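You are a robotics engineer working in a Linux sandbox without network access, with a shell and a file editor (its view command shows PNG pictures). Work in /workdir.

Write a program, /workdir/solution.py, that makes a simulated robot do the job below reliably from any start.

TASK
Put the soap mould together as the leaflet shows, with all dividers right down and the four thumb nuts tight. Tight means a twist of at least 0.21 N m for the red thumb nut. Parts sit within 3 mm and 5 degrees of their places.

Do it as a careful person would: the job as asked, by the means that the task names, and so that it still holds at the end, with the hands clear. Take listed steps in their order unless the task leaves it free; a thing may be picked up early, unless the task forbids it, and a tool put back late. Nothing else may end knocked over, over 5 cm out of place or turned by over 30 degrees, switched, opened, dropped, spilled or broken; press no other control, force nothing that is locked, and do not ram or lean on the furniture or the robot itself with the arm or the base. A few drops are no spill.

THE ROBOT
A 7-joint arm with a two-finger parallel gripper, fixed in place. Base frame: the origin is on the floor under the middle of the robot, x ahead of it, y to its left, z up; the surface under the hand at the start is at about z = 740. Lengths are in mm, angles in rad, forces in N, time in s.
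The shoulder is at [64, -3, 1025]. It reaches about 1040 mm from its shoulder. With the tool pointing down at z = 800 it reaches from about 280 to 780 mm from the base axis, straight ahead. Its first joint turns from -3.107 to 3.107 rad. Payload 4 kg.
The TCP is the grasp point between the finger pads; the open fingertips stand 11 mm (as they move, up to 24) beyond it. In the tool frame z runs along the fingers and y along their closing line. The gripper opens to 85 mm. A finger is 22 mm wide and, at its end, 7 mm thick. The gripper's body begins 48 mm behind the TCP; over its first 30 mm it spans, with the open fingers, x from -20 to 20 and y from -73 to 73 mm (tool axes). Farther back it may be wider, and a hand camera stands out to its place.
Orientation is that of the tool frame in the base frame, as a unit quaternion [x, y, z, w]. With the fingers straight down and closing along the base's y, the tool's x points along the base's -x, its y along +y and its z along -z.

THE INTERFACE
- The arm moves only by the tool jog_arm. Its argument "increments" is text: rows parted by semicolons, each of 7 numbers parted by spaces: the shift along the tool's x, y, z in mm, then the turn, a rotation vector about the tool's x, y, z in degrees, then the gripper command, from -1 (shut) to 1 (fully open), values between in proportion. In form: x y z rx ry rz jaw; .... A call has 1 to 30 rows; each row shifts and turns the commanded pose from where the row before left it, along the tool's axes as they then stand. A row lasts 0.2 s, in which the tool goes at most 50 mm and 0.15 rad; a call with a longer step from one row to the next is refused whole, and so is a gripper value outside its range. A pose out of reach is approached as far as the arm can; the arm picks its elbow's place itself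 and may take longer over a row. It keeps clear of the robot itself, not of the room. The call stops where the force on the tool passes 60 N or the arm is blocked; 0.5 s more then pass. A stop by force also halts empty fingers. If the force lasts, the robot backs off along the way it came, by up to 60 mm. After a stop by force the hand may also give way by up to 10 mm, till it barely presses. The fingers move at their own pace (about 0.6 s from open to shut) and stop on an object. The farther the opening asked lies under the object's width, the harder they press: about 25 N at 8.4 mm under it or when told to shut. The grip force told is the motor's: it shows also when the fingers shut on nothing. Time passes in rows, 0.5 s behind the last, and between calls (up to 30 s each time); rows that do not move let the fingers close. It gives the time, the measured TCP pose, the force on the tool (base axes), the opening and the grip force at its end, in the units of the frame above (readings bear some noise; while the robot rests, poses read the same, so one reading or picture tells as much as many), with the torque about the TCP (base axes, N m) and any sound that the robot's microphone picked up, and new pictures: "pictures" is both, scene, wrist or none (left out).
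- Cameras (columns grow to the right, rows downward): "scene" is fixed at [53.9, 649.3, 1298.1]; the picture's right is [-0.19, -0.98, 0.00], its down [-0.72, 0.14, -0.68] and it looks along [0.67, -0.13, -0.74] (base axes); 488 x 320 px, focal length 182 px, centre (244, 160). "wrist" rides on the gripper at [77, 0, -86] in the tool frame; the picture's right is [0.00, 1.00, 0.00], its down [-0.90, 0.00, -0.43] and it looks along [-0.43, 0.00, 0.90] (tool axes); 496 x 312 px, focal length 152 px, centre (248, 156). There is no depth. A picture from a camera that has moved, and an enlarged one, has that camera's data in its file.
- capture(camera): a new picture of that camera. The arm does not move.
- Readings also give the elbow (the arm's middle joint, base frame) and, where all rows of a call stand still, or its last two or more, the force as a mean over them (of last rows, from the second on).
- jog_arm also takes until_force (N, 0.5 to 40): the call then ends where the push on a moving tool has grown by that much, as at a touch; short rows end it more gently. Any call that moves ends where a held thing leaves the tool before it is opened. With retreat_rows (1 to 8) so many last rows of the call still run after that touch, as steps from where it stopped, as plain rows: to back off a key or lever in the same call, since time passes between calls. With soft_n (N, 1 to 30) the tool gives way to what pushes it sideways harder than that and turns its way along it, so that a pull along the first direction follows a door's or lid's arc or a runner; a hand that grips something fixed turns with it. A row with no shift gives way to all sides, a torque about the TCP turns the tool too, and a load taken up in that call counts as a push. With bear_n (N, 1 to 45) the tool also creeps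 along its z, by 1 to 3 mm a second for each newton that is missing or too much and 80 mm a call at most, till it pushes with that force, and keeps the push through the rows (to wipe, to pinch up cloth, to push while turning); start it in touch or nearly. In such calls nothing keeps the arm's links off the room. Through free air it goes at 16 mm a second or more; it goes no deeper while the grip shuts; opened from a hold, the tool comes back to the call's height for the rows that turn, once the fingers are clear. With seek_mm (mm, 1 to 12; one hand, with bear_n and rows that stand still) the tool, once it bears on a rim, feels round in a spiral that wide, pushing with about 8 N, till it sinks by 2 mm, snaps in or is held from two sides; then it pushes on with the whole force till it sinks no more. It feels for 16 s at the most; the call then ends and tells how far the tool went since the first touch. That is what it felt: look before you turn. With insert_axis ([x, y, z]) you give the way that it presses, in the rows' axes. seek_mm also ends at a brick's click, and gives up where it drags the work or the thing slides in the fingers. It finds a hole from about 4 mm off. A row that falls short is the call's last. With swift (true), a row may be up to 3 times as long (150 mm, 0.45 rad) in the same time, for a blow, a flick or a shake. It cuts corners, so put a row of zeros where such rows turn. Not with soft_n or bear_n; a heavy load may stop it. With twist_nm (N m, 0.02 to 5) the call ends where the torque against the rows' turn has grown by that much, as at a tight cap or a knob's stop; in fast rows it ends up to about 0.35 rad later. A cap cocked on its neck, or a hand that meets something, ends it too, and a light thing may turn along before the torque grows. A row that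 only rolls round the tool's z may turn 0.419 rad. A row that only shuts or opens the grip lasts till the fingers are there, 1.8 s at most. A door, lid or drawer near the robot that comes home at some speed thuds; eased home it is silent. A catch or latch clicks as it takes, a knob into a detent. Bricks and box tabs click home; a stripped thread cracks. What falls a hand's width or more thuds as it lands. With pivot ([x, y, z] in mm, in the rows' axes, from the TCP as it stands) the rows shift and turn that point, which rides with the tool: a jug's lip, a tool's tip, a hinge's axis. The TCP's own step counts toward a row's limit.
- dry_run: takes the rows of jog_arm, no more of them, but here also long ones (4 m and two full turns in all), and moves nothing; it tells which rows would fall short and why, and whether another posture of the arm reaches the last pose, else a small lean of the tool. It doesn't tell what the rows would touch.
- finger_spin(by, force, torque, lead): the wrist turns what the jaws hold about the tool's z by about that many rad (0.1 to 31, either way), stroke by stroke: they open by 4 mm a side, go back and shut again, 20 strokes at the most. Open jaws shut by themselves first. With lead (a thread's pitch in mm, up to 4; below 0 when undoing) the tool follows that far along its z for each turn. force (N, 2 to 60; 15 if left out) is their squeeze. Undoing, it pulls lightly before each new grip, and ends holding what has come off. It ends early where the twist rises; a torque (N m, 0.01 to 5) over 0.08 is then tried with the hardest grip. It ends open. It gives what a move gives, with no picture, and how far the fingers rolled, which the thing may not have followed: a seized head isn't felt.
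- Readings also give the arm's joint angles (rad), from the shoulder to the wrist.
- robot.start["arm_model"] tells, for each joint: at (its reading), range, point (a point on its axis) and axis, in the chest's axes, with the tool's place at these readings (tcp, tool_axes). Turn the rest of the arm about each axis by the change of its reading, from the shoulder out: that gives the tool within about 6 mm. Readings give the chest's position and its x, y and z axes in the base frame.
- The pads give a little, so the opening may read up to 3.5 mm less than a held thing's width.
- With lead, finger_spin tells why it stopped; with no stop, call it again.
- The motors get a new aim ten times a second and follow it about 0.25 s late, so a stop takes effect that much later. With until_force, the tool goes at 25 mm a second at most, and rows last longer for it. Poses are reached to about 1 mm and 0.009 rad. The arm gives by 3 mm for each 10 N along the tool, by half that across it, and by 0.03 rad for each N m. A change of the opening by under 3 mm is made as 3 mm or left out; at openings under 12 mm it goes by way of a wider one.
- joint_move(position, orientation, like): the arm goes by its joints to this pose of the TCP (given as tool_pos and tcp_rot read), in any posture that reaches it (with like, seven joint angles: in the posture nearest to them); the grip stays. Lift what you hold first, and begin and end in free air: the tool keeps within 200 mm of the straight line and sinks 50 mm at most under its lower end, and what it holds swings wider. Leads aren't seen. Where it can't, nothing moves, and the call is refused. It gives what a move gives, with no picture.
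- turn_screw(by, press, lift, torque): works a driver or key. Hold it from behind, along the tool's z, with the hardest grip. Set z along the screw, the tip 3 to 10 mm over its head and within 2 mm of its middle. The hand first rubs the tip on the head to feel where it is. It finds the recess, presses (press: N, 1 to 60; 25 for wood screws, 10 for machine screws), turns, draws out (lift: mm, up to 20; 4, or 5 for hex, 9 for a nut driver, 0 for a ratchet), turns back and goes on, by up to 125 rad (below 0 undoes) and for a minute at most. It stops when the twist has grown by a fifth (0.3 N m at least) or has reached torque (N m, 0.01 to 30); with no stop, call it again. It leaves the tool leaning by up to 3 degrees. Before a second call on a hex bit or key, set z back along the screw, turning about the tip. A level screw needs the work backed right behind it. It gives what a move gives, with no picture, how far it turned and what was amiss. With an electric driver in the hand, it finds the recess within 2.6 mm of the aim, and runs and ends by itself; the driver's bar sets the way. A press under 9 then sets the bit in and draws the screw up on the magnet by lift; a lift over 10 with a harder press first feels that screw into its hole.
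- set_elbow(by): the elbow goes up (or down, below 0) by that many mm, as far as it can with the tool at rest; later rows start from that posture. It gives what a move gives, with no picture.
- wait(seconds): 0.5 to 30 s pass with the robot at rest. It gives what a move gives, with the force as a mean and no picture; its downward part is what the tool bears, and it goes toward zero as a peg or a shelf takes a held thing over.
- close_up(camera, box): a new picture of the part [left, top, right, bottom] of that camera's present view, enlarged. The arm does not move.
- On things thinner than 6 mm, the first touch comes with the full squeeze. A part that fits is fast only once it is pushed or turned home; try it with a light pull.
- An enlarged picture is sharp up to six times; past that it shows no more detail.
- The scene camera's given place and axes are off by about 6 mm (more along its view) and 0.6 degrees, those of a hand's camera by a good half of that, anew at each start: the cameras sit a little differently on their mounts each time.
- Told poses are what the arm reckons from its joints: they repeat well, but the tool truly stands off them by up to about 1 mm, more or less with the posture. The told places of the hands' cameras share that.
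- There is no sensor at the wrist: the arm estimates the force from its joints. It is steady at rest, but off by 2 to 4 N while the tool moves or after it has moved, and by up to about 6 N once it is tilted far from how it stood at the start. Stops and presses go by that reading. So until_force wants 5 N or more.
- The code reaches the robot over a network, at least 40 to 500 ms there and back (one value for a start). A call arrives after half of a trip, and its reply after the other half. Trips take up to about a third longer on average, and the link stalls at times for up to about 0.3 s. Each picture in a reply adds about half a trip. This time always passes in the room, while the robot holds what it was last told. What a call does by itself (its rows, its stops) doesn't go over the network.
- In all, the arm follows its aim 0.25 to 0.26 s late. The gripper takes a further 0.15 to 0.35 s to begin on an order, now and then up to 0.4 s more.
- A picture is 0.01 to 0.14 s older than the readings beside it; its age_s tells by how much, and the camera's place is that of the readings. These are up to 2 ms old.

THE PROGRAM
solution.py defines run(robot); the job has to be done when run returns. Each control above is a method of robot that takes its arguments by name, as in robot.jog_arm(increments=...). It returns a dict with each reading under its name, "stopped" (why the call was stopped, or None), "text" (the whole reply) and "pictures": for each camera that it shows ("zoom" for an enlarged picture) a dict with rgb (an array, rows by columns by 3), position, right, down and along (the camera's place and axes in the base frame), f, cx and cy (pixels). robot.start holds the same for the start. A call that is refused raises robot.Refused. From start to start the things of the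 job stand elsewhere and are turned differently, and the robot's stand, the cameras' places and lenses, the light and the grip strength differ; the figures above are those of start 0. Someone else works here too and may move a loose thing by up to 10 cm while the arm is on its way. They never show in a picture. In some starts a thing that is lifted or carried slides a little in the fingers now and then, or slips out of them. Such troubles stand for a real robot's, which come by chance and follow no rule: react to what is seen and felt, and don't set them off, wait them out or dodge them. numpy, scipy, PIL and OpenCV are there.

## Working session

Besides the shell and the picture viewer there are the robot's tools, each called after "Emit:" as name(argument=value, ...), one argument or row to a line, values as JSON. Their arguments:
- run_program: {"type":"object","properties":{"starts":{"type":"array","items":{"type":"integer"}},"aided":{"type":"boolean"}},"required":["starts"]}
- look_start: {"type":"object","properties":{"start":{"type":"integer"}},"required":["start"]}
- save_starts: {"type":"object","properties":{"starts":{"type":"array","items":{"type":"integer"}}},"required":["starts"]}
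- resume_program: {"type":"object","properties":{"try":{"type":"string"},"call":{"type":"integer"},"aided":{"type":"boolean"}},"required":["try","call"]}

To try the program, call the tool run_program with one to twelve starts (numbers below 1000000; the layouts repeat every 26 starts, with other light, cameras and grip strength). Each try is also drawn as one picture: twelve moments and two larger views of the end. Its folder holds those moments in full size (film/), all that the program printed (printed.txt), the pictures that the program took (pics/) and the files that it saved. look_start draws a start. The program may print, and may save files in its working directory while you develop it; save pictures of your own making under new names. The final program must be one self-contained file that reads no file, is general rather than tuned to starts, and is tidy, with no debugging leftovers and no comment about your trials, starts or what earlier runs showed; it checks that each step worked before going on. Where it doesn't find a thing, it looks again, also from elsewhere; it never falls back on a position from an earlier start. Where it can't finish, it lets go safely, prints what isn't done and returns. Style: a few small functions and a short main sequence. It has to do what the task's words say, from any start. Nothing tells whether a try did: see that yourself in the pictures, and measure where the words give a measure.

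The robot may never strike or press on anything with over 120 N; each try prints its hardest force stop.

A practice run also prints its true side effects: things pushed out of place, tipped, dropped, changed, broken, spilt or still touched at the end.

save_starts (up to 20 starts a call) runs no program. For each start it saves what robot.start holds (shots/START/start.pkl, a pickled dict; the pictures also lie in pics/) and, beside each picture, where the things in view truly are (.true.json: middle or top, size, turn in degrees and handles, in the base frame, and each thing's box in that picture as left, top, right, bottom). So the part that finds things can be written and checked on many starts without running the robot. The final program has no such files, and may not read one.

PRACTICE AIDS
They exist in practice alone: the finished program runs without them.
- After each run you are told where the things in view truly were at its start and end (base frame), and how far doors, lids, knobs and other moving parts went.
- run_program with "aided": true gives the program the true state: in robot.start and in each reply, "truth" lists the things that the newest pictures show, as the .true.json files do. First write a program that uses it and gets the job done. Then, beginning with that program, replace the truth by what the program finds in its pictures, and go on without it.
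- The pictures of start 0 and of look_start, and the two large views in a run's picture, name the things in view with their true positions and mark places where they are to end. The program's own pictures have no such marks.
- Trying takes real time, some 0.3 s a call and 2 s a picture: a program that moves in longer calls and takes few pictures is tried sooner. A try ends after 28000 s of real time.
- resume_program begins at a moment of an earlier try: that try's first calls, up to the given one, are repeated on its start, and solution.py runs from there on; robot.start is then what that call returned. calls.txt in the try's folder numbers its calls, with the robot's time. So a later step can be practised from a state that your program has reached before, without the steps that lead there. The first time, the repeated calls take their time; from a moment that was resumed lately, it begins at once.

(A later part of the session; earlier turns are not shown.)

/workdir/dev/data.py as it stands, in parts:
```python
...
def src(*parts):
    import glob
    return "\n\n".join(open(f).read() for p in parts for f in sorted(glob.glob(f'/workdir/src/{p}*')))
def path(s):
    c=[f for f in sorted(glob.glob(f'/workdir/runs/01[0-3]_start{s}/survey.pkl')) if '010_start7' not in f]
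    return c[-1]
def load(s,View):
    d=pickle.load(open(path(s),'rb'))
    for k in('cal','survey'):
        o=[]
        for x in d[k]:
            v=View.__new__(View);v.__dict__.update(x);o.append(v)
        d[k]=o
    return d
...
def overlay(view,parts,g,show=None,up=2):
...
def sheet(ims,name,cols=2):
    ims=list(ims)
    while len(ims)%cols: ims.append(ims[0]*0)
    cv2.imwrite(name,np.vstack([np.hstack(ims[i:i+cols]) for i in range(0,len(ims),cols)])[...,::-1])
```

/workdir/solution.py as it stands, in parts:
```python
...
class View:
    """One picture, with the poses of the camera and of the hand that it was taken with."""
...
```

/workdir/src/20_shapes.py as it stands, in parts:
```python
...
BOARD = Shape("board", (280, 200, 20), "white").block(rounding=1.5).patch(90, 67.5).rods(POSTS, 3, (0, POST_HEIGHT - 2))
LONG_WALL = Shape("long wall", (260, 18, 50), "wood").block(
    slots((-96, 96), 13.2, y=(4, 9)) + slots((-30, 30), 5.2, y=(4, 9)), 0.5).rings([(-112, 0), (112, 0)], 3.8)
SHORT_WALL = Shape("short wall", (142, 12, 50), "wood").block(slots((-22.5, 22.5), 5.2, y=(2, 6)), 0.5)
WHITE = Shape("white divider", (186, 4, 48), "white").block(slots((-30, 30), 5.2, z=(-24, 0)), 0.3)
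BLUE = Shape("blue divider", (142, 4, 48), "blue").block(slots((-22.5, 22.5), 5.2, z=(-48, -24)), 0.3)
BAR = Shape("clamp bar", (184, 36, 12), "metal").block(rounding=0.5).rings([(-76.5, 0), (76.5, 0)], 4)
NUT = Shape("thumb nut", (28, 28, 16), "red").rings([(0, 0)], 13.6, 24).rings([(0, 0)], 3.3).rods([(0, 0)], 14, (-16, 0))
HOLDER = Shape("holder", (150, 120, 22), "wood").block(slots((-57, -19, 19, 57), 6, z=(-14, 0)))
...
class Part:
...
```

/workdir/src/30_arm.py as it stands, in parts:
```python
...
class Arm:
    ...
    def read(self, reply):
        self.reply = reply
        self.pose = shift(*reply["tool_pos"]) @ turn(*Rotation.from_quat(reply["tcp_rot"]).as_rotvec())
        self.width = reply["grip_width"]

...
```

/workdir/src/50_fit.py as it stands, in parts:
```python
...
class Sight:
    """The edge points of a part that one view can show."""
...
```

```bash
cd /workdir; cat > dev/showfit.py <<'E'
from data import *
exec(src('1','2','3','4','5','6','7','8'))
SH={s.name:s for s in(BOARD,LONG_WALL,SHORT_WALL,WHITE,BLUE,BAR,NUT,HOLDER)}
def rundir(run): return glob.glob(f'/workdir/runs/{run}')[0]
def get(run):
    L=[];f=open(rundir(run)+'/fits.pkl','rb')
    while 1:
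        try: L.append(pickle.load(f));L[-1]['dir']=rundir(run)
        except (EOFError,pickle.UnpicklingError): return L
def views(f):
    V=[]
    for x in f['views']:
        v=View.__new__(View);v.__dict__.update(x);v.image=cv2.imread(f"{f['dir']}/pics/{x['call']:03d}_zoom.png")[...,::-1].copy();V.append(v)
    return V
def parts(L): return [Part(SH[n],p) for n,p in L]
if __name__=='__main__':
    up=int(sys.argv[1]);ims=[]
    for a in sys.argv[2:]:
        if '_' in a: L=get(a);continue
        f=L[int(a.rstrip('b'))];V=views(f)
        if f['kind']=='hold':
            p=Part(SH[f['shape']],V[0].tool@f['h0' if 'b' in a else 'h1']);ims+=[np.vstack([overlay(v,[p],globals(),[p],up)[:,130*up:366*up] for v in V])]
        else:
            p=Part(SH[f['shape']],f['p0' if 'b' in a else 'p1']);O=parts(f['others'])
            ims+=[overlay(v,O+[p],globals(),[p],up) for v in V if len(Sight(v,p,O).points)>2]
    sheet(ims,'/workdir/v1.png',min(len(ims),8 if f['kind']=='hold' else 4//up if up>1 else 3))
E
grep HOLD runs/018_start7/log.txt | grep white | cut -c1-170
```

```text
[363 c276]   HOLD 96 white divider changed [-0.44 -0.03 -5.41  0.   -0.03 -0.  ] true-est [-0.55  0.22 -1.78] (3, [862.0, 920.0])
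[368 c282]   HOLD 101 white divider changed [-0.01 -0.03  0.15  0.    0.04  0.  ] true-est [-0.26  0.03 -1.18] (3, [817.0, 874.0])
[386 c295]   HOLD 106 white divider changed [ 0.65  0.01 -0.44  0.   -0.03 -0.  ] true-est [-0.39  0.37 -2.06] (2, [760.0, 816.0])
[390 c300]   HOLD 108 white divider changed [-0.65  0.01  0.29  0.   -0.04  0.  ] true-est [-0.82 -0.51 -2.03] (2, [760.0, 815.0])
[394 c305]   HOLD 110 white divider changed [0.08 0.03 0.18 0.   0.1  0.  ] true-est [-1.09  0.21 -1.16] (2, [760.0, 815.0])
[398 c310]   HOLD 112 white divider changed [-0.87  0.    0.28  0.   -0.09  0.  ] true-est [-1.39 -0.46 -1.44] (2, [760.0, 816.0])
[402 c315]   HOLD 114 white divider changed [ 0.79 -0.01 -0.08  0.    0.02 -0.  ] true-est [-0.82  0.13 -1.18] (2, [760.0, 814.0])
[406 c320]   HOLD 116 white divider changed [ 0.39  0.   -0.2   0.    0.17 -0.  ] true-est [-0.29  0.01 -2.04] (2, [760.0, 815.0])
[409 c325]   HOLD 118 white divider changed [-0.89 -0.01  0.5   0.   -0.09 -0.  ] true-est [-1.36 -0.15 -0.8 ] (2, [760.0, 815.0])
[414 c330]   HOLD 120 white divider changed [-1.55 -0.01  0.61  0.   -0.11  0.01] true-est [-2.51  0.35  0.27] (2, [760.0, 815.0])
[418 c335]   HOLD 122 white divider changed [ 0.11 -0.01  0.14  0.   -0.07 -0.01] true-est [-2.27  0.21 -0.25] (2, [760.0, 814.0])
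[422 c340]   HOLD 124 white divider changed [ 0.   -0.    0.06  0.   -0.01 -0.01] true-est [-2.66  0.01  0.18] (2, [760.0, 814.0])
[426 c345]   HOLD 126 white divider changed [ 0.34  0.02  0.15  0.   -0.01  0.01] true-est [-2.28  0.16  0.11] (1, [760.0, 812.0])
[434 c350]   HOLD 128 white divider changed [ 1.67 -0.06 -0.3  -0.   -0.09  0.01] true-est [-1.02  0.06 -1.03] (2, [806.0, 857.0])
[514 c414]   HOLD 144 white divider changed [ 0.11  0.   -0.27  0.    0.25 -0.02] true-est [-0.92  0.28 -0.55] (0, [869.0, 918.0])
[520 c420]   HOLD 149 white divider changed [-0.05  0.04  0.16  0.    0.06 -0.  ] true-est [-0.66  0.26 -0.06] (0, [821.0, 869.0])
[538 c433]   HOLD 154 white divider changed [ 0.42  0.03 -0.34  0.    0.02 -0.  ] true-est [-0.21 -0.22 -0.41] (0, [760.0, 808.0])
[580 c464]   HOLD 166 white divider changed [-0.15 -0.05 -3.58 -0.   -0.06  0.01] true-est [ 0.36 -0.4  -1.14] (1, [867.0, 917.0])
[585 c470]   HOLD 171 white divider changed [-0.05 -0.03  0.03  0.   -0.04  0.01] true-est [ 0.82 -0.07 -0.97] (0, [820.0, 869.0])
[602 c481]   HOLD 176 white divider changed [ 0.68 -0.03  0.21  0.   -0.01 -0.  ] true-est [-1.09  0.12  2.4 ] (1, [760.0, 811.0])
[607 c486]   HOLD 178 white divider changed [-0.4  -0.04 -0.58 -0.   -0.    0.01] true-est [-0.54 -0.09  1.6 ] (0, [760.0, 808.0])
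[611 c491]   HOLD 180 white divider changed [-0.35 -0.   -1.54  0.   -0.06 -0.  ] true-est [-0.03  0.18  0.05] (0, [760.0, 808.0])
```

```bash
cd /workdir/dev; python showfit.py 1 018_start3 58 63b 63 018_start7 96b 96 106 166 176
```

```text
[ WARN:0@0.431] global loadsave.cpp:275 findDecoder imread_('/workdir/runs/018_start3/pics/193_zoom.png'): can't open/read file: check file path/integrity
Traceback (most recent call last):
  File "/workdir/dev/showfit.py", line 20, in <module>
    f=L[int(a.rstrip('b'))];V=views(f)
                              ~~~~~^^^
  File "/workdir/dev/showfit.py", line 13, in views
    v=View.__new__(View);v.__dict__.update(x);v.image=cv2.imread(f"{f['dir']}/pics/{x['call']:03d}_zoom.png")[...,::-1].copy();V.append(v)
                                                      ~~~~~~~~~~~~~~~~~~~~~~~~~~~~~~~~~~~~~~~~~~~~~~~~~~~~~~~^^^^^^^^^^
TypeError: 'NoneType' object is not subscriptable
```

View /workdir/v1.png

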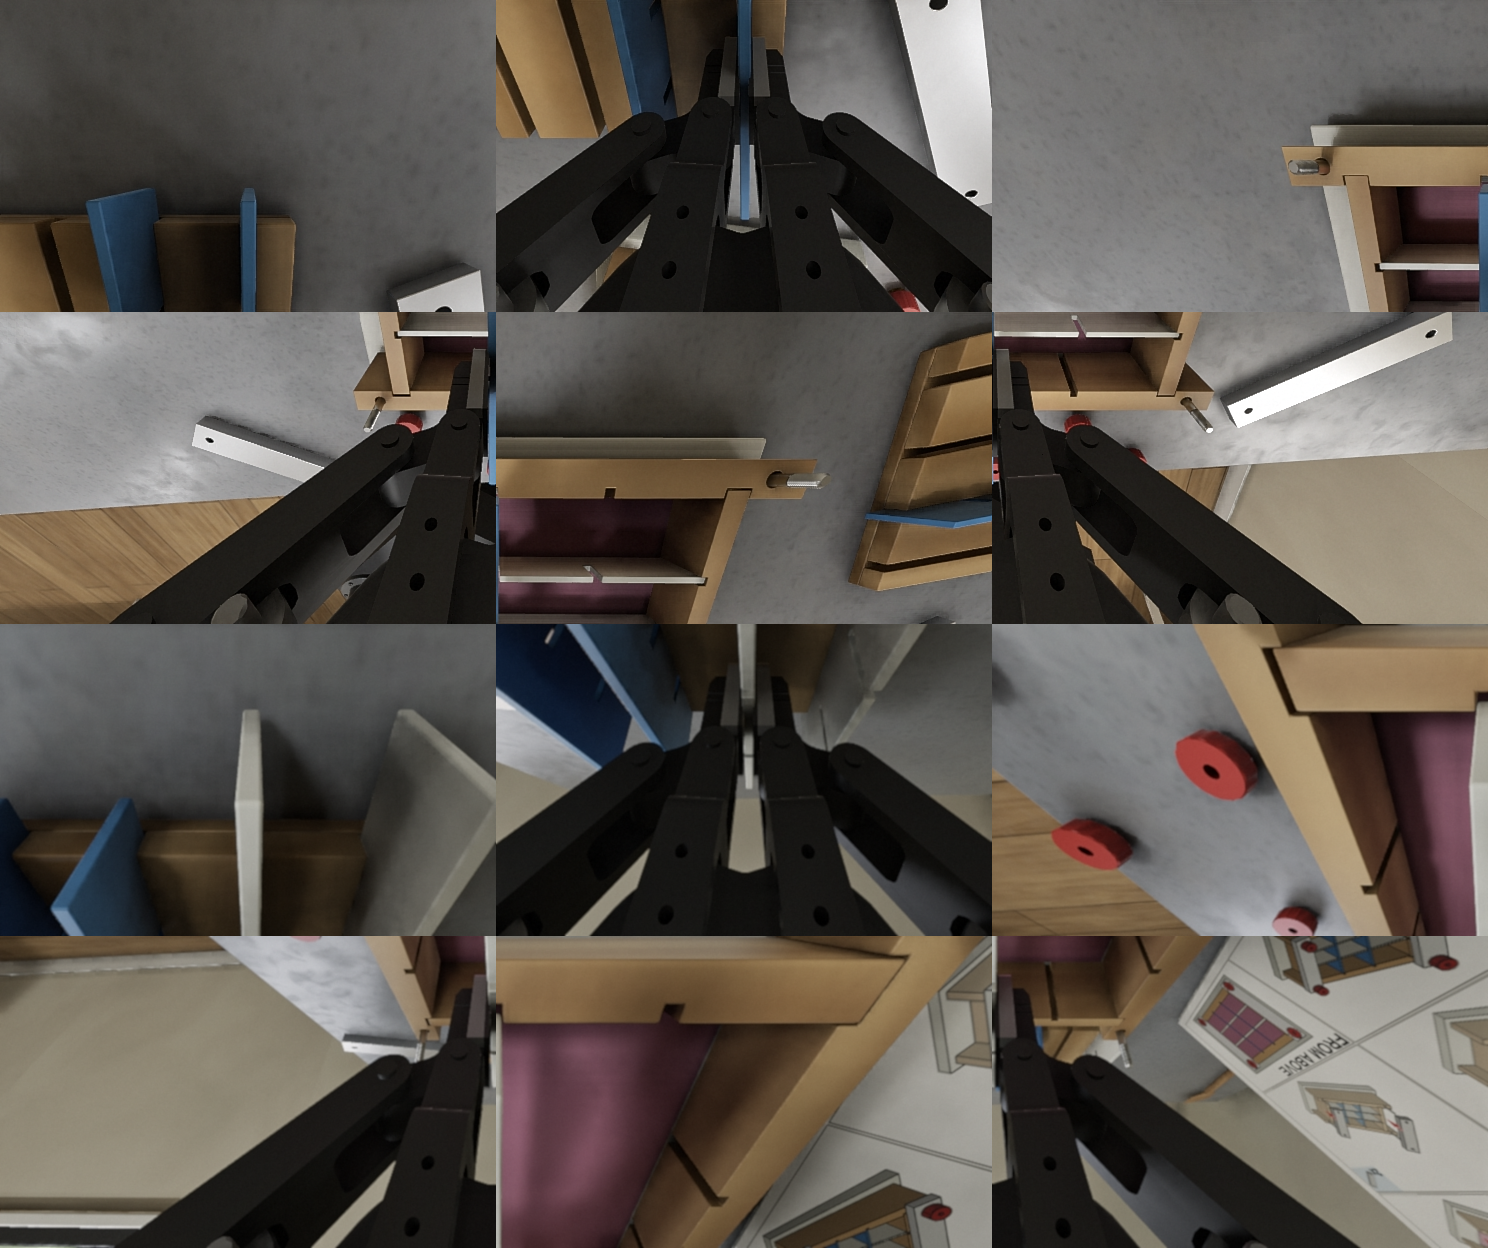

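```bash
cd /workdir; ls runs/018_start3/pics | grep png | wc -l; ls runs/018_start3/pics | grep png | tail -4; grep -c close_up runs/018_start3/calls.txt; ls runs/018_start3/pics | grep png | tr '\n' ' ' | sed 's/_zoom.png//g' | cut -c1-900
```

```text
394
713_zoom.png
714_zoom.png
715_zoom.png
716_zoom.png
392
000_scene.png 000_wrist.png 005 007 010 011 013 016 017 020 022 023 028 029 031 032 034 035 036 037 040 041 042 043 046 047 048 049 052 053 054 055 058 059 060 061 064 065 066 067 071 072 077 078 083 084 085 091 092 093 095 096 098 099 100 101 102 113 114 115 120 121 122 123 125 126 127 128 132 133 138 139 143 144 145 152 153 154 155 156 158 159 160 161 162 172 173 174 179 180 181 182 184 185 186 187 189 190 195 199 200 201 205 206 207 208 209 211 212 213 214 215 216 217 225 226 227 231 232 233 236 237 238 241 242 243 247 248 249 262 263 264 265 268 269 270 271 273 274 275 276 278 279 280 281 283 284 285 286 289 290 291 292 294 295 296 297 299 300 305 309 310 311 314 315 316 317 318 321 322 323 324 325 326 327 334 335 336 341 342 343 344 346 347 348 349 351 352 356 361 362 363 366 367 368 369 371 372 373 374 375 376 377 385 386 387 391 392 393 394 396 397 398 399 401 402 408 409 413 414 
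```

```bash
cd /workdir/dev; python - <<'E'
s=open('showfit.py').read()
s=s.replace("def views(f):","""import functools,os
@functools.cache
def picmap(d):
    calls=[int(l.split()[0]) for l in open(d+'/calls.txt') if 'close_up' in l]
    pics=sorted(glob.glob(d+'/pics/*_zoom.png'),key=lambda p:int(os.path.basename(p).split('_')[0]))
    return dict(zip(calls[::-1],pics[::-1]))
def views(f):""")
s=s.replace('''cv2.imread(f"{f['dir']}/pics/{x['call']:03d}_zoom.png")''',"cv2.imread(picmap(f['dir'])[x['call']])")
open('showfit.py','w').write(s)
E
python showfit.py 1 018_start3 58 63b 63 018_start7 96b 96 106 166 176 && python -c "
import cv2;i=cv2.imread('/workdir/v1.png');cv2.imwrite('/workdir/v1.png',i)"
```

```text
(no output)
```

View /workdir/v1.png

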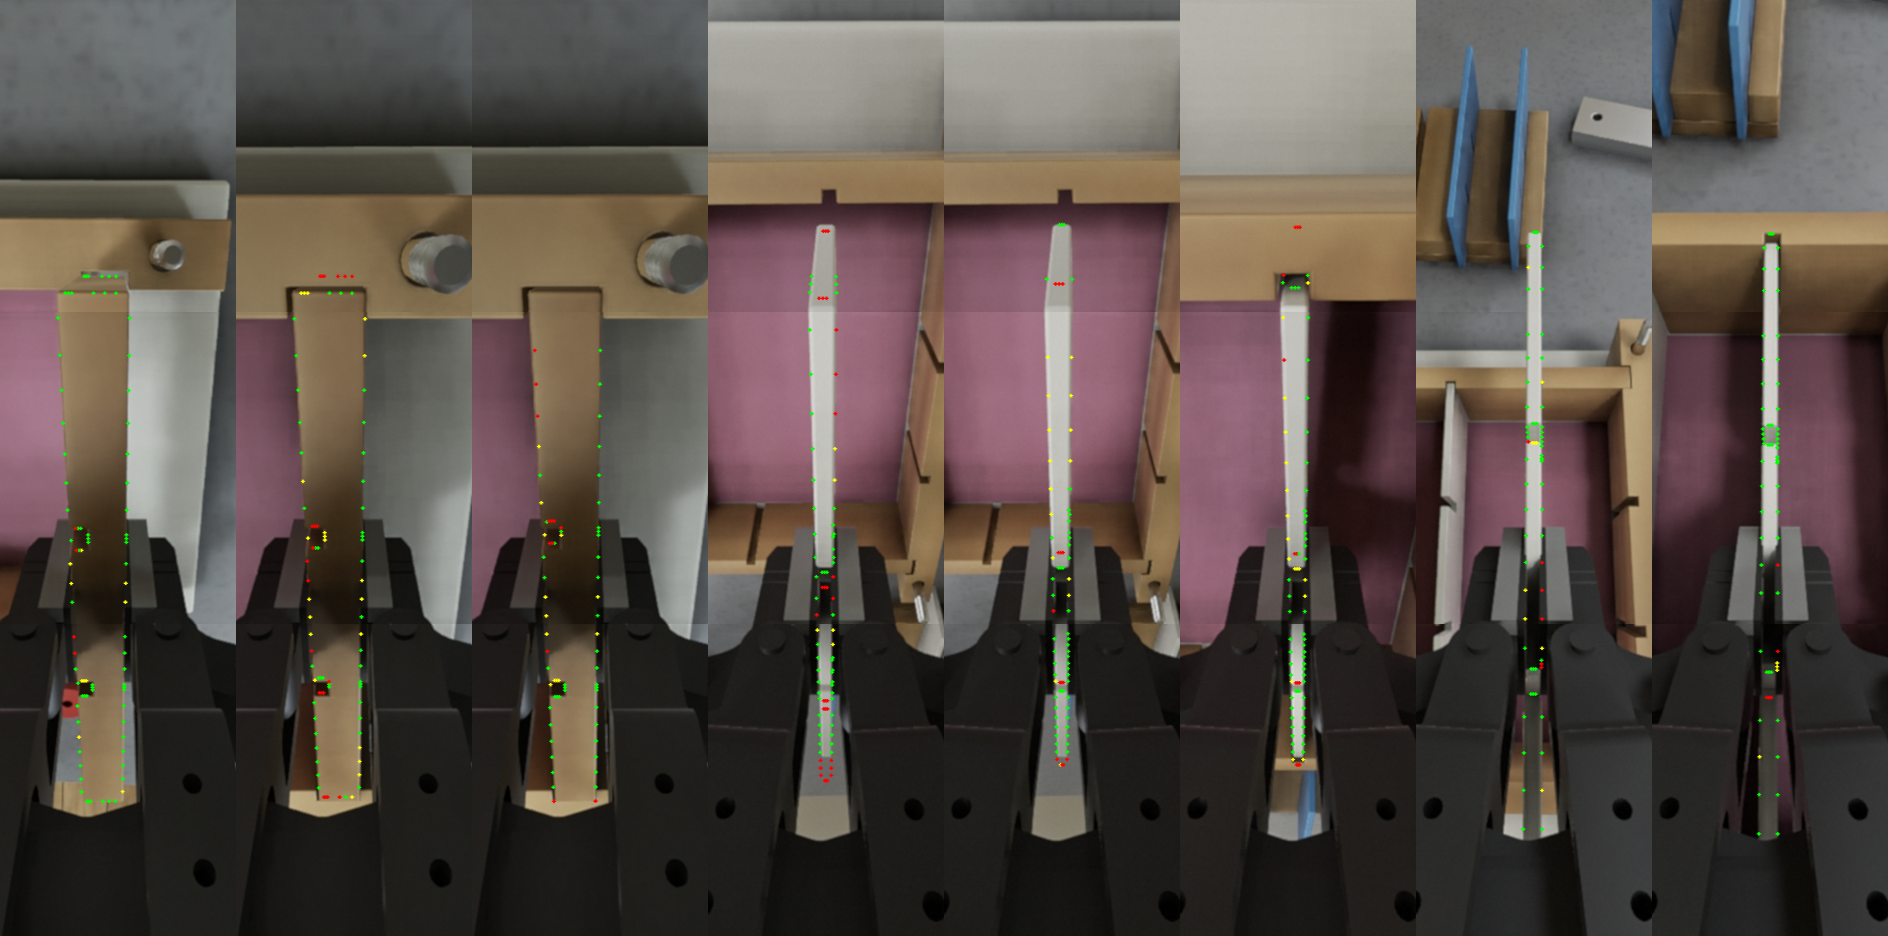

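```bash
cd /workdir; ls; wc -l src/*.py dev/*.py; cat dev/mk.sh dev/opt.py; cat src/10_geom.py src/20_shapes.py src/30_arm.py
```

```text
__pycache__
dev
lay.png
layouts.py
pics
runs
scene_all.png
shots
solution.py
src
start0
v1.png
v2.png
wrist_all.png
   83 src/10_geom.py
  142 src/20_shapes.py
  120 src/30_arm.py
  113 src/40_camera.py
  145 src/50_fit.py
  123 src/60_find.py
  176 src/70_bench.py
   87 src/75_plan.py
  220 src/80_work.py
   25 src/90_main.py
   15 dev/aided.py
   40 dev/base0.py
   31 dev/collect.py
   39 dev/data.py
  120 dev/debug.py
   51 dev/fit0.py
    1 dev/opt.py
   31 dev/reach0.py
   16 dev/reach1.py
   21 dev/rectify0.py
   32 dev/showfit.py
   12 dev/t1.py
    9 dev/t2.py
    8 dev/t3.py
   25 dev/t4.py
   12 dev/t5.py
    7 dev/t6.py
   24 dev/t7.py
   28 dev/t8.py
 1756 total
#!/bin/bash
cd /workdir; out=""
for f in src/*.py "$@"; do cat $f; echo; echo; done | python -c "import sys;print(sys.stdin.read().rstrip())" > solution.py
python -m py_compile solution.py
LAST=10
"""Assembles the soap mould: long walls, short walls, white and blue dividers, clamp bars, thumb nuts.

Poses are 4 x 4 matrices in the base frame (mm). A part's frame lies in the middle of its top face,
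x along its length and z up; a wall's grooves are on its +y side.
"""
import itertools
from collections import namedtuple
from functools import cached_property

import cv2
import numpy as np
from scipy.ndimage import gaussian_filter1d
from scipy.spatial.transform import Rotation

DEG = np.pi / 180


class Trouble(Exception):
    """A step did not work out."""


# ---------------------------------------------------------------- poses

def shift(x=0.0, y=0.0, z=0.0):
    pose = np.eye(4)
    pose[:3, 3] = x, y, z
    return pose


def turn(x=0.0, y=0.0, z=0.0):
    pose = np.eye(4)
    pose[:3, :3] = Rotation.from_rotvec([x, y, z]).as_matrix()
    return pose


def twist(six):
    return shift(*six[:3]) @ turn(*six[3:])


def gap(a, b):
    """Shift and rotation vector that lead from pose a to pose b, in a's axes."""
    step = inv(a) @ b
    return np.r_[step[:3, 3], Rotation.from_matrix(step[:3, :3]).as_rotvec()]


def blend(a, b, share):
    return a @ twist(gap(a, b) * share)


def apply(pose, points):
    return np.asarray(points, float) @ pose[:3, :3].T + pose[:3, 3]


def heading(pose):
    return np.arctan2(pose[1, 0], pose[0, 0])


def tilt(tool):
    """How far a tool pose is from pointing straight down."""
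    return np.arccos(np.clip(-tool[2, 2], -1, 1))


def unit(vectors):
    return vectors / np.maximum(norm(vectors, axis=-1, keepdims=True), 1e-9)


def corner_angle(a, b, opposite):
    """The angle between two sides of a triangle."""
    return np.arccos(np.clip((a * a + b * b - opposite * opposite) / (2 * a * b), -1, 1))


def wrap(angle):
    return (angle + np.pi) % (2 * np.pi) - np.pi


def raised(pose, height):
    return shift(z=height) @ pose


inv, norm = np.linalg.inv, np.linalg.norm
DOWN = turn(x=np.pi)
HALF_TURN, QUARTER_TURN = turn(z=np.pi), turn(z=np.pi / 2)

# ---------------------------------------------------------------- the parts

def box(x, y, z):
    """The lower and the upper corner of a box, from its range along each axis."""
    return np.sort(np.array([x, y, z], float).T, axis=0)


def within(points, boxes):
    points, boxes = np.asarray(points)[..., None, :], np.reshape(boxes, (-1, 2, 3))
    return ((points > boxes[:, 0]) & (points < boxes[:, 1])).all(-1).any(-1)


class Shape:
    """A solid made of boxes, and points on its edges: place, direction, the two faces' normals, and rounding."""

    def __init__(self, name, size, colour):
        self.name, self.size, self.colour = name, np.array(size, float), colour
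        self.bounds = box((-size[0] / 2, size[0] / 2), (-size[1] / 2, size[1] / 2), (-size[2], 0))
        self.boxes, self.edges, self.rounding = np.zeros((0, 2, 3)), np.zeros((0, 5, 3)), 0.0

    def line(self, start, end, faces=((0, 0, 1), (0, 0, 1)), rounding=0.0):
        start, end = np.array(start, float), np.array(end, float)
        length = norm(end - start)
        count = int(2 * np.sqrt(length / 4)) + 1
        for share in (np.arange(count) + 0.5) / count:
            place = start + (end - start) * (1.2 + share * (length - 2.4)) / length
            self.edges = np.r_[self.edges, [[place, (end - start) / length, *faces, [rounding] * 3]]]

    def block(self, cuts=(), rounding=0.0):
        self.rounding = rounding
        corners = np.clip(np.vstack([self.bounds, *cuts]), *self.bounds)
        marks = [np.unique(column) for column in corners.T]
        for cell in itertools.product(*[zip(column, column[1:]) for column in marks]):
            if not within(box(*cell).mean(0), cuts):
                self.boxes = np.r_[self.boxes, [box(*cell)]]
        for cell, axis, signs in itertools.product(self.boxes, range(3), itertools.product((-1, 1), repeat=2)):
            along, *faces = np.roll(np.eye(3), -axis, 0) * np.c_[[1, *signs]]
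            half = (cell[1] - cell[0]) / 2
            middle = cell.mean(0) + sum(faces) * half
            if not within(middle + 0.1 * np.array([faces[0] - faces[1], faces[1] - faces[0]]), self.boxes).any():
                self.line(middle - along * half, middle + along * half, faces, rounding)
        return self

    def rings(self, centres, radius, count=12):
        """The rims of round holes or hubs, on the top face and on the bottom face."""
        for (x, y), angle, side in itertools.product(centres, np.arange(count) * 2 * np.pi / count, (1, -1)):
            out, up = np.array([np.cos(angle), np.sin(angle), 0]), [0, 0, side]
            place = [x, y, self.size[2] * (side - 1) / 2] + out * radius
            self.edges = np.r_[self.edges, [[place, np.cross(up, out), up, up, [0] * 3]]]
        return self

    def rods(self, centres, radius, heights):
        for x, y in centres:
            for side in (-1, 1):
                self.line((x, y, heights[0]), (x, y, heights[1]), np.zeros((2, 3)), side * radius)
            stout = 0.7 * radius
            self.boxes = np.r_[self.boxes, [box((x - stout, x + stout), (y - stout, y + stout), heights)]]
        return self

    def patch(self, x, y):
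        corners = [(x, y, 0), (-x, y, 0), (-x, -y, 0), (x, -y, 0)]
        for start, end in zip(corners, corners[1:] + corners[:1]):
            self.line(start, end)
        return self


def slots(places, width, y=(-99, 99), z=(-99, 99)):
    return [box((x - width / 2, x + width / 2), y, z) for x in places]


POSTS = [(x, y) for x in (-112, 112) for y in (-76.5, 76.5)]
POST_HEIGHT = 76
BOARD = Shape("board", (280, 200, 20), "white").block(rounding=1.5).patch(90, 67.5).rods(POSTS, 3, (0, POST_HEIGHT - 2))
LONG_WALL = Shape("long wall", (260, 18, 50), "wood").block(
    slots((-96, 96), 13.2, y=(4, 9)) + slots((-30, 30), 5.2, y=(4, 9)), 0.5).rings([(-112, 0), (112, 0)], 3.8)
SHORT_WALL = Shape("short wall", (142, 12, 50), "wood").block(slots((-22.5, 22.5), 5.2, y=(2, 6)), 0.5)
WHITE = Shape("white divider", (186, 4, 48), "white").block(slots((-30, 30), 5.2, z=(-24, 0)), 0.3)
BLUE = Shape("blue divider", (142, 4, 48), "blue").block(slots((-22.5, 22.5), 5.2, z=(-48, -24)), 0.3)
BAR = Shape("clamp bar", (184, 36, 12), "metal").block(rounding=0.5).rings([(-76.5, 0), (76.5, 0)], 4)
NUT = Shape("thumb nut", (28, 28, 16), "red").rings([(0, 0)], 13.6, 24).rings([(0, 0)], 3.3).rods([(0, 0)], 14, (-16, 0))
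HOLDER = Shape("holder", (150, 120, 22), "wood").block(slots((-57, -19, 19, 57), 6, z=(-14, 0)))
STANDING = {LONG_WALL: 50, SHORT_WALL: 50, BLUE: 56, WHITE: 56, BAR: 12, NUT: 16}  # tops above the table as laid out
SEATS = ([(LONG_WALL, side @ shift(0, -76.5, 50)) for side in (np.eye(4), HALF_TURN)]
         + [(SHORT_WALL, side @ shift(96, 0, 50) @ QUARTER_TURN) for side in (np.eye(4), HALF_TURN)]
         + [(WHITE, side @ shift(0, 22.5, 48)) for side in (np.eye(4), HALF_TURN)]
         + [(BLUE, side @ shift(30, 0, 48) @ QUARTER_TURN) for side in (np.eye(4), HALF_TURN)]
         + [(BAR, side @ shift(112, 0, 62) @ QUARTER_TURN) for side in (np.eye(4), HALF_TURN)]
         + [(NUT, shift(*POSTS[corner], 78)) for corner in (0, 3, 1, 2)])


def symmetries(shape):
    """The turns that leave a part as it was."""
    over = shift(z=-shape.size[2]) @ turn(y=np.pi)
    if "wall" in shape.name:
        return [np.eye(4), over]
    spins = [turn(z=angle * DEG) for angle in range(0, 360, 15 if shape is NUT else 180)]
    return spins + [spin @ over for spin in spins if "divider" not in shape.name]


def hand_boxes(opening):
    """Boxes round the camera, the body, the fingers and their links, in the tool frame."""
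    tip, pad = fingertip(opening), opening / 2
    boxes = [box((20, 100), (-35, 35), (-115, -70)), box((-45, 45), (-60, 60), (-300, -78)),
             box((-20, 20), (-73, 73), (-78, -56))]
    for side in (-1, 1):
        boxes += [box((-11, 11), (side * pad, side * (pad + 8)), (tip - 15, tip)),
                  box((-11, 11), (side * pad, side * (pad + 14)), (tip - 38, tip - 15)),
                  box((-20, 20), (side * (pad + 1.5), side * (pad + 32)), (-56, tip - 37))]
    return np.array(boxes)


def fingertip(opening):
    return 24.5 - 13.4 * ((opening - 12) / 73) ** 2


class Part:
    def __init__(self, shape, pose):
        self.shape, self.pose = shape, pose

    @property
    def middle(self):
        return apply(self.pose, self.shape.bounds.mean(0))

    @property
    def outline(self):
        return apply(self.pose, self.shape.edges[:, 0])

    @property
    def core(self):
        """Points spread through the inside of the part's bounds."""
        shares = np.array(list(itertools.product(np.linspace(0.1, 0.9, 9), (0.3, 0.7), (0.3, 0.7))))
        return apply(self.pose, self.shape.bounds[0] + shares * self.shape.size)

    def clashes(self, others):
        return any(within(apply(inv(b.pose), a.core), b.shape.boxes).mean() > 0.08
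                   for other in others for a, b in ((self, other), (other, self)))

    def error(self, pose):
        """How far the part's ends are from those of the pose: along it, across it and in height."""
        ends = [[side * self.shape.size[0] / 2, 0, 0] for side in (-1, 1)]
        ends = np.zeros((1, 3)) if self.shape is NUT else ends
        return min((abs(apply(inv(pose) @ self.pose @ same, ends) - ends).max(0) for same in symmetries(self.shape)), key=norm)

# ---------------------------------------------------------------- the arm

class Arm:
    """Moves the tool to absolute poses. Each move starts from the measured pose, so it makes up for the last one's error."""

    def __init__(self, robot):
        self.robot = robot
        self.read(robot.start)
        self.jaw, self.gripped = 85.0, 0.0
        model = robot.start["arm_model"]
        joints = np.array(model["point"]) + robot.start["chest position"]
        self.shoulder = np.r_[joints[0, :2], joints[1, 2]]
        self.hand_length = norm(joints[5] - robot.start["chest position"] - model["tcp"])
        self.links = fore, upper = norm(joints[5] - joints[3]), norm(joints[3] - joints[1])
        folded = np.sqrt(upper ** 2 + fore ** 2 + 2 * upper * fore * np.cos(model["range"][3][1]))
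        self.span = folded + 8, upper + fore - 3

    def read(self, reply):
        self.reply = reply
        self.pose = shift(*reply["tool_pos"]) @ turn(*Rotation.from_quat(reply["tcp_rot"]).as_rotvec())
        self.width = reply["grip_width"]

    def bearing(self, point):
        return np.arctan2(point[1] - self.shoulder[1], point[0] - self.shoulder[0])

    def wrist(self, pose):
        return pose[:3, 3] - pose[:3, 2] * self.hand_length

    def wrist_angles(self, pose):
        """About the angles that the last three joints have at this tool pose, with the elbow up."""
        ahead = self.wrist(pose) - self.shoulder
        slope = np.arctan2(norm(ahead[:2]), ahead[2]) + corner_angle(norm(ahead), *self.links)
        hand = inv(turn(z=np.arctan2(ahead[1], ahead[0])) @ turn(y=slope)) @ pose @ HALF_TURN
        return np.array([np.arctan2(hand[1, 2], hand[0, 2]), np.arccos(hand[2, 2]), -np.arctan2(hand[2, 1], -hand[2, 0])])

    def in_reach(self, pose, pivot=None):
        """The pose, leant about the pivot as little as brings it into reach."""
        pivot = pose[:3, 3] if pivot is None else pivot
        hand, back = self.wrist(pose) - pivot, self.shoulder - pivot
        distance = norm(hand - back)
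        now, wanted = corner_angle(norm(hand), norm(back), np.array([distance, np.clip(distance, *self.span)]))
        return shift(*pivot) @ turn(*unit(np.cross(back, hand)) * (wanted - now)) @ shift(*-pivot) @ pose

    def follow(self, poses, step=40.0, **options):
        """Goes through the poses in straight lines. Returns whether a force ended the move."""
        path = [self.pose]
        for pose in poses:
            start, six = path[-1], gap(path[-1], pose)
            count = int(max(norm(six[:3]) / step, norm(six[3:]) / 0.13)) + 1
            path += [blend(start, pose, (i + 1) / count) for i in range(count)]
        path += [path[-1]] * 2
        for first in range(0, len(path) - 1, 30):
            leg = path[first:first + 31]
            rows = [np.r_[gap(a, b) / [1, 1, 1, DEG, DEG, DEG], self.jaw / 42.5 - 1] for a, b in zip(leg, leg[1:])]
            text = ";".join(" ".join(f"{value:.4f}" for value in row) for row in rows)
            self.read(self.robot.jog_arm(increments=text, **options))
            if self.width < self.gripped - 2.5:
                raise Trouble("the part slipped out of the fingers")
            if self.reply["stopped"]:
                return True
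        return False

    def go(self, *poses, **options):
        """A move through free air."""
        if self.follow(poses, **options):
            raise Trouble("the arm was stopped: " + self.reply["stopped"])

    def feel(self, *poses, force=7.0, step=3.0):
        """A slow move that ends at a touch. Returns whether it touched."""
        return self.follow(poses, step, until_force=force)

    def grip(self, opening):
        self.jaw = float(np.clip(opening, 0, 85))
        self.read(self.robot.jog_arm(increments=f"0 0 0 0 0 0 {self.jaw / 42.5 - 1:.4f}"))
        self.gripped = 0.0 if opening else self.width

    def straighten(self):
        """Takes the plain elbow-up posture, with the empty hand high above the table."""
        bearing, facing = self.bearing(self.pose[:3, 3]), np.clip(self.reply["joint angles"][6], -2.2, 2.2)
        for radius, height in ((380, 1090), (330, 1150), (450, 1120)):
            home = self.cartesian([radius, bearing, height, facing, 0, 0, 0])
            try:
                self.read(self.robot.joint_move(position=home[:3, 3].tolist(),
                                                orientation=Rotation.from_matrix(home[:3, :3]).as_quat().tolist(),
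                                                like=[float(bearing), 0.2, 0, 1.5, 0, 1.4, float(facing)]))
                break
            except self.robot.Refused:
                self.read(self.robot.set_elbow(by=150))

    def polar(self, pose):
        """Radius, bearing, height, heading against the bearing, and lean of a tool pose."""
        bearing = self.bearing(pose[:3, 3])
        axis = np.cross([0, 0, -1], pose[:3, 2])
        lean = axis * np.arctan2(norm(axis), -pose[2, 2]) / max(norm(axis), 1e-9)
        facing = wrap(heading(turn(*-lean) @ pose) - bearing)
        radius = norm(pose[:2, 3] - self.shoulder[:2])
        return np.r_[radius, bearing, pose[2, 3], facing, apply(turn(z=-bearing), lean)]

    def cartesian(self, polar):
        radius, bearing, height, facing = polar[:4]
        place = shift(*self.shoulder[:2]) @ turn(z=bearing) @ shift(radius, 0, height)
        return place @ turn(*polar[4:]) @ turn(z=facing) @ DOWN

    def route(self, goal, height, radius=np.inf):
        """Poses that rise to the height, swing round the shoulder within the radius and come down at the goal."""
        start, end = self.polar(self.pose), self.polar(goal)
        for polar, roll in ((start, self.reply["joint angles"][6]), (end, self.wrist_angles(goal)[2])):
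            polar[3] = roll + wrap(polar[3] - roll)
        corners = [start, start.copy(), start.copy(), end.copy(), end.copy(), end]
        for corner in corners[1:5]:
            corner[2] = max(corner[2], height)
        for corner in corners[2:4]:
            corner[0] = min(corner[0], radius)
        poses = []
        for a, b in zip(corners, corners[1:]):
            count = int(np.ceil(norm((b - a) * [1, max(a[0], b[0]), 1, 280, 280, 280, 280]) / 35))
            poses += [self.in_reach(self.cartesian(a + (b - a) * (i + 1) / count)) for i in range(count)]
        return poses or [goal]
```

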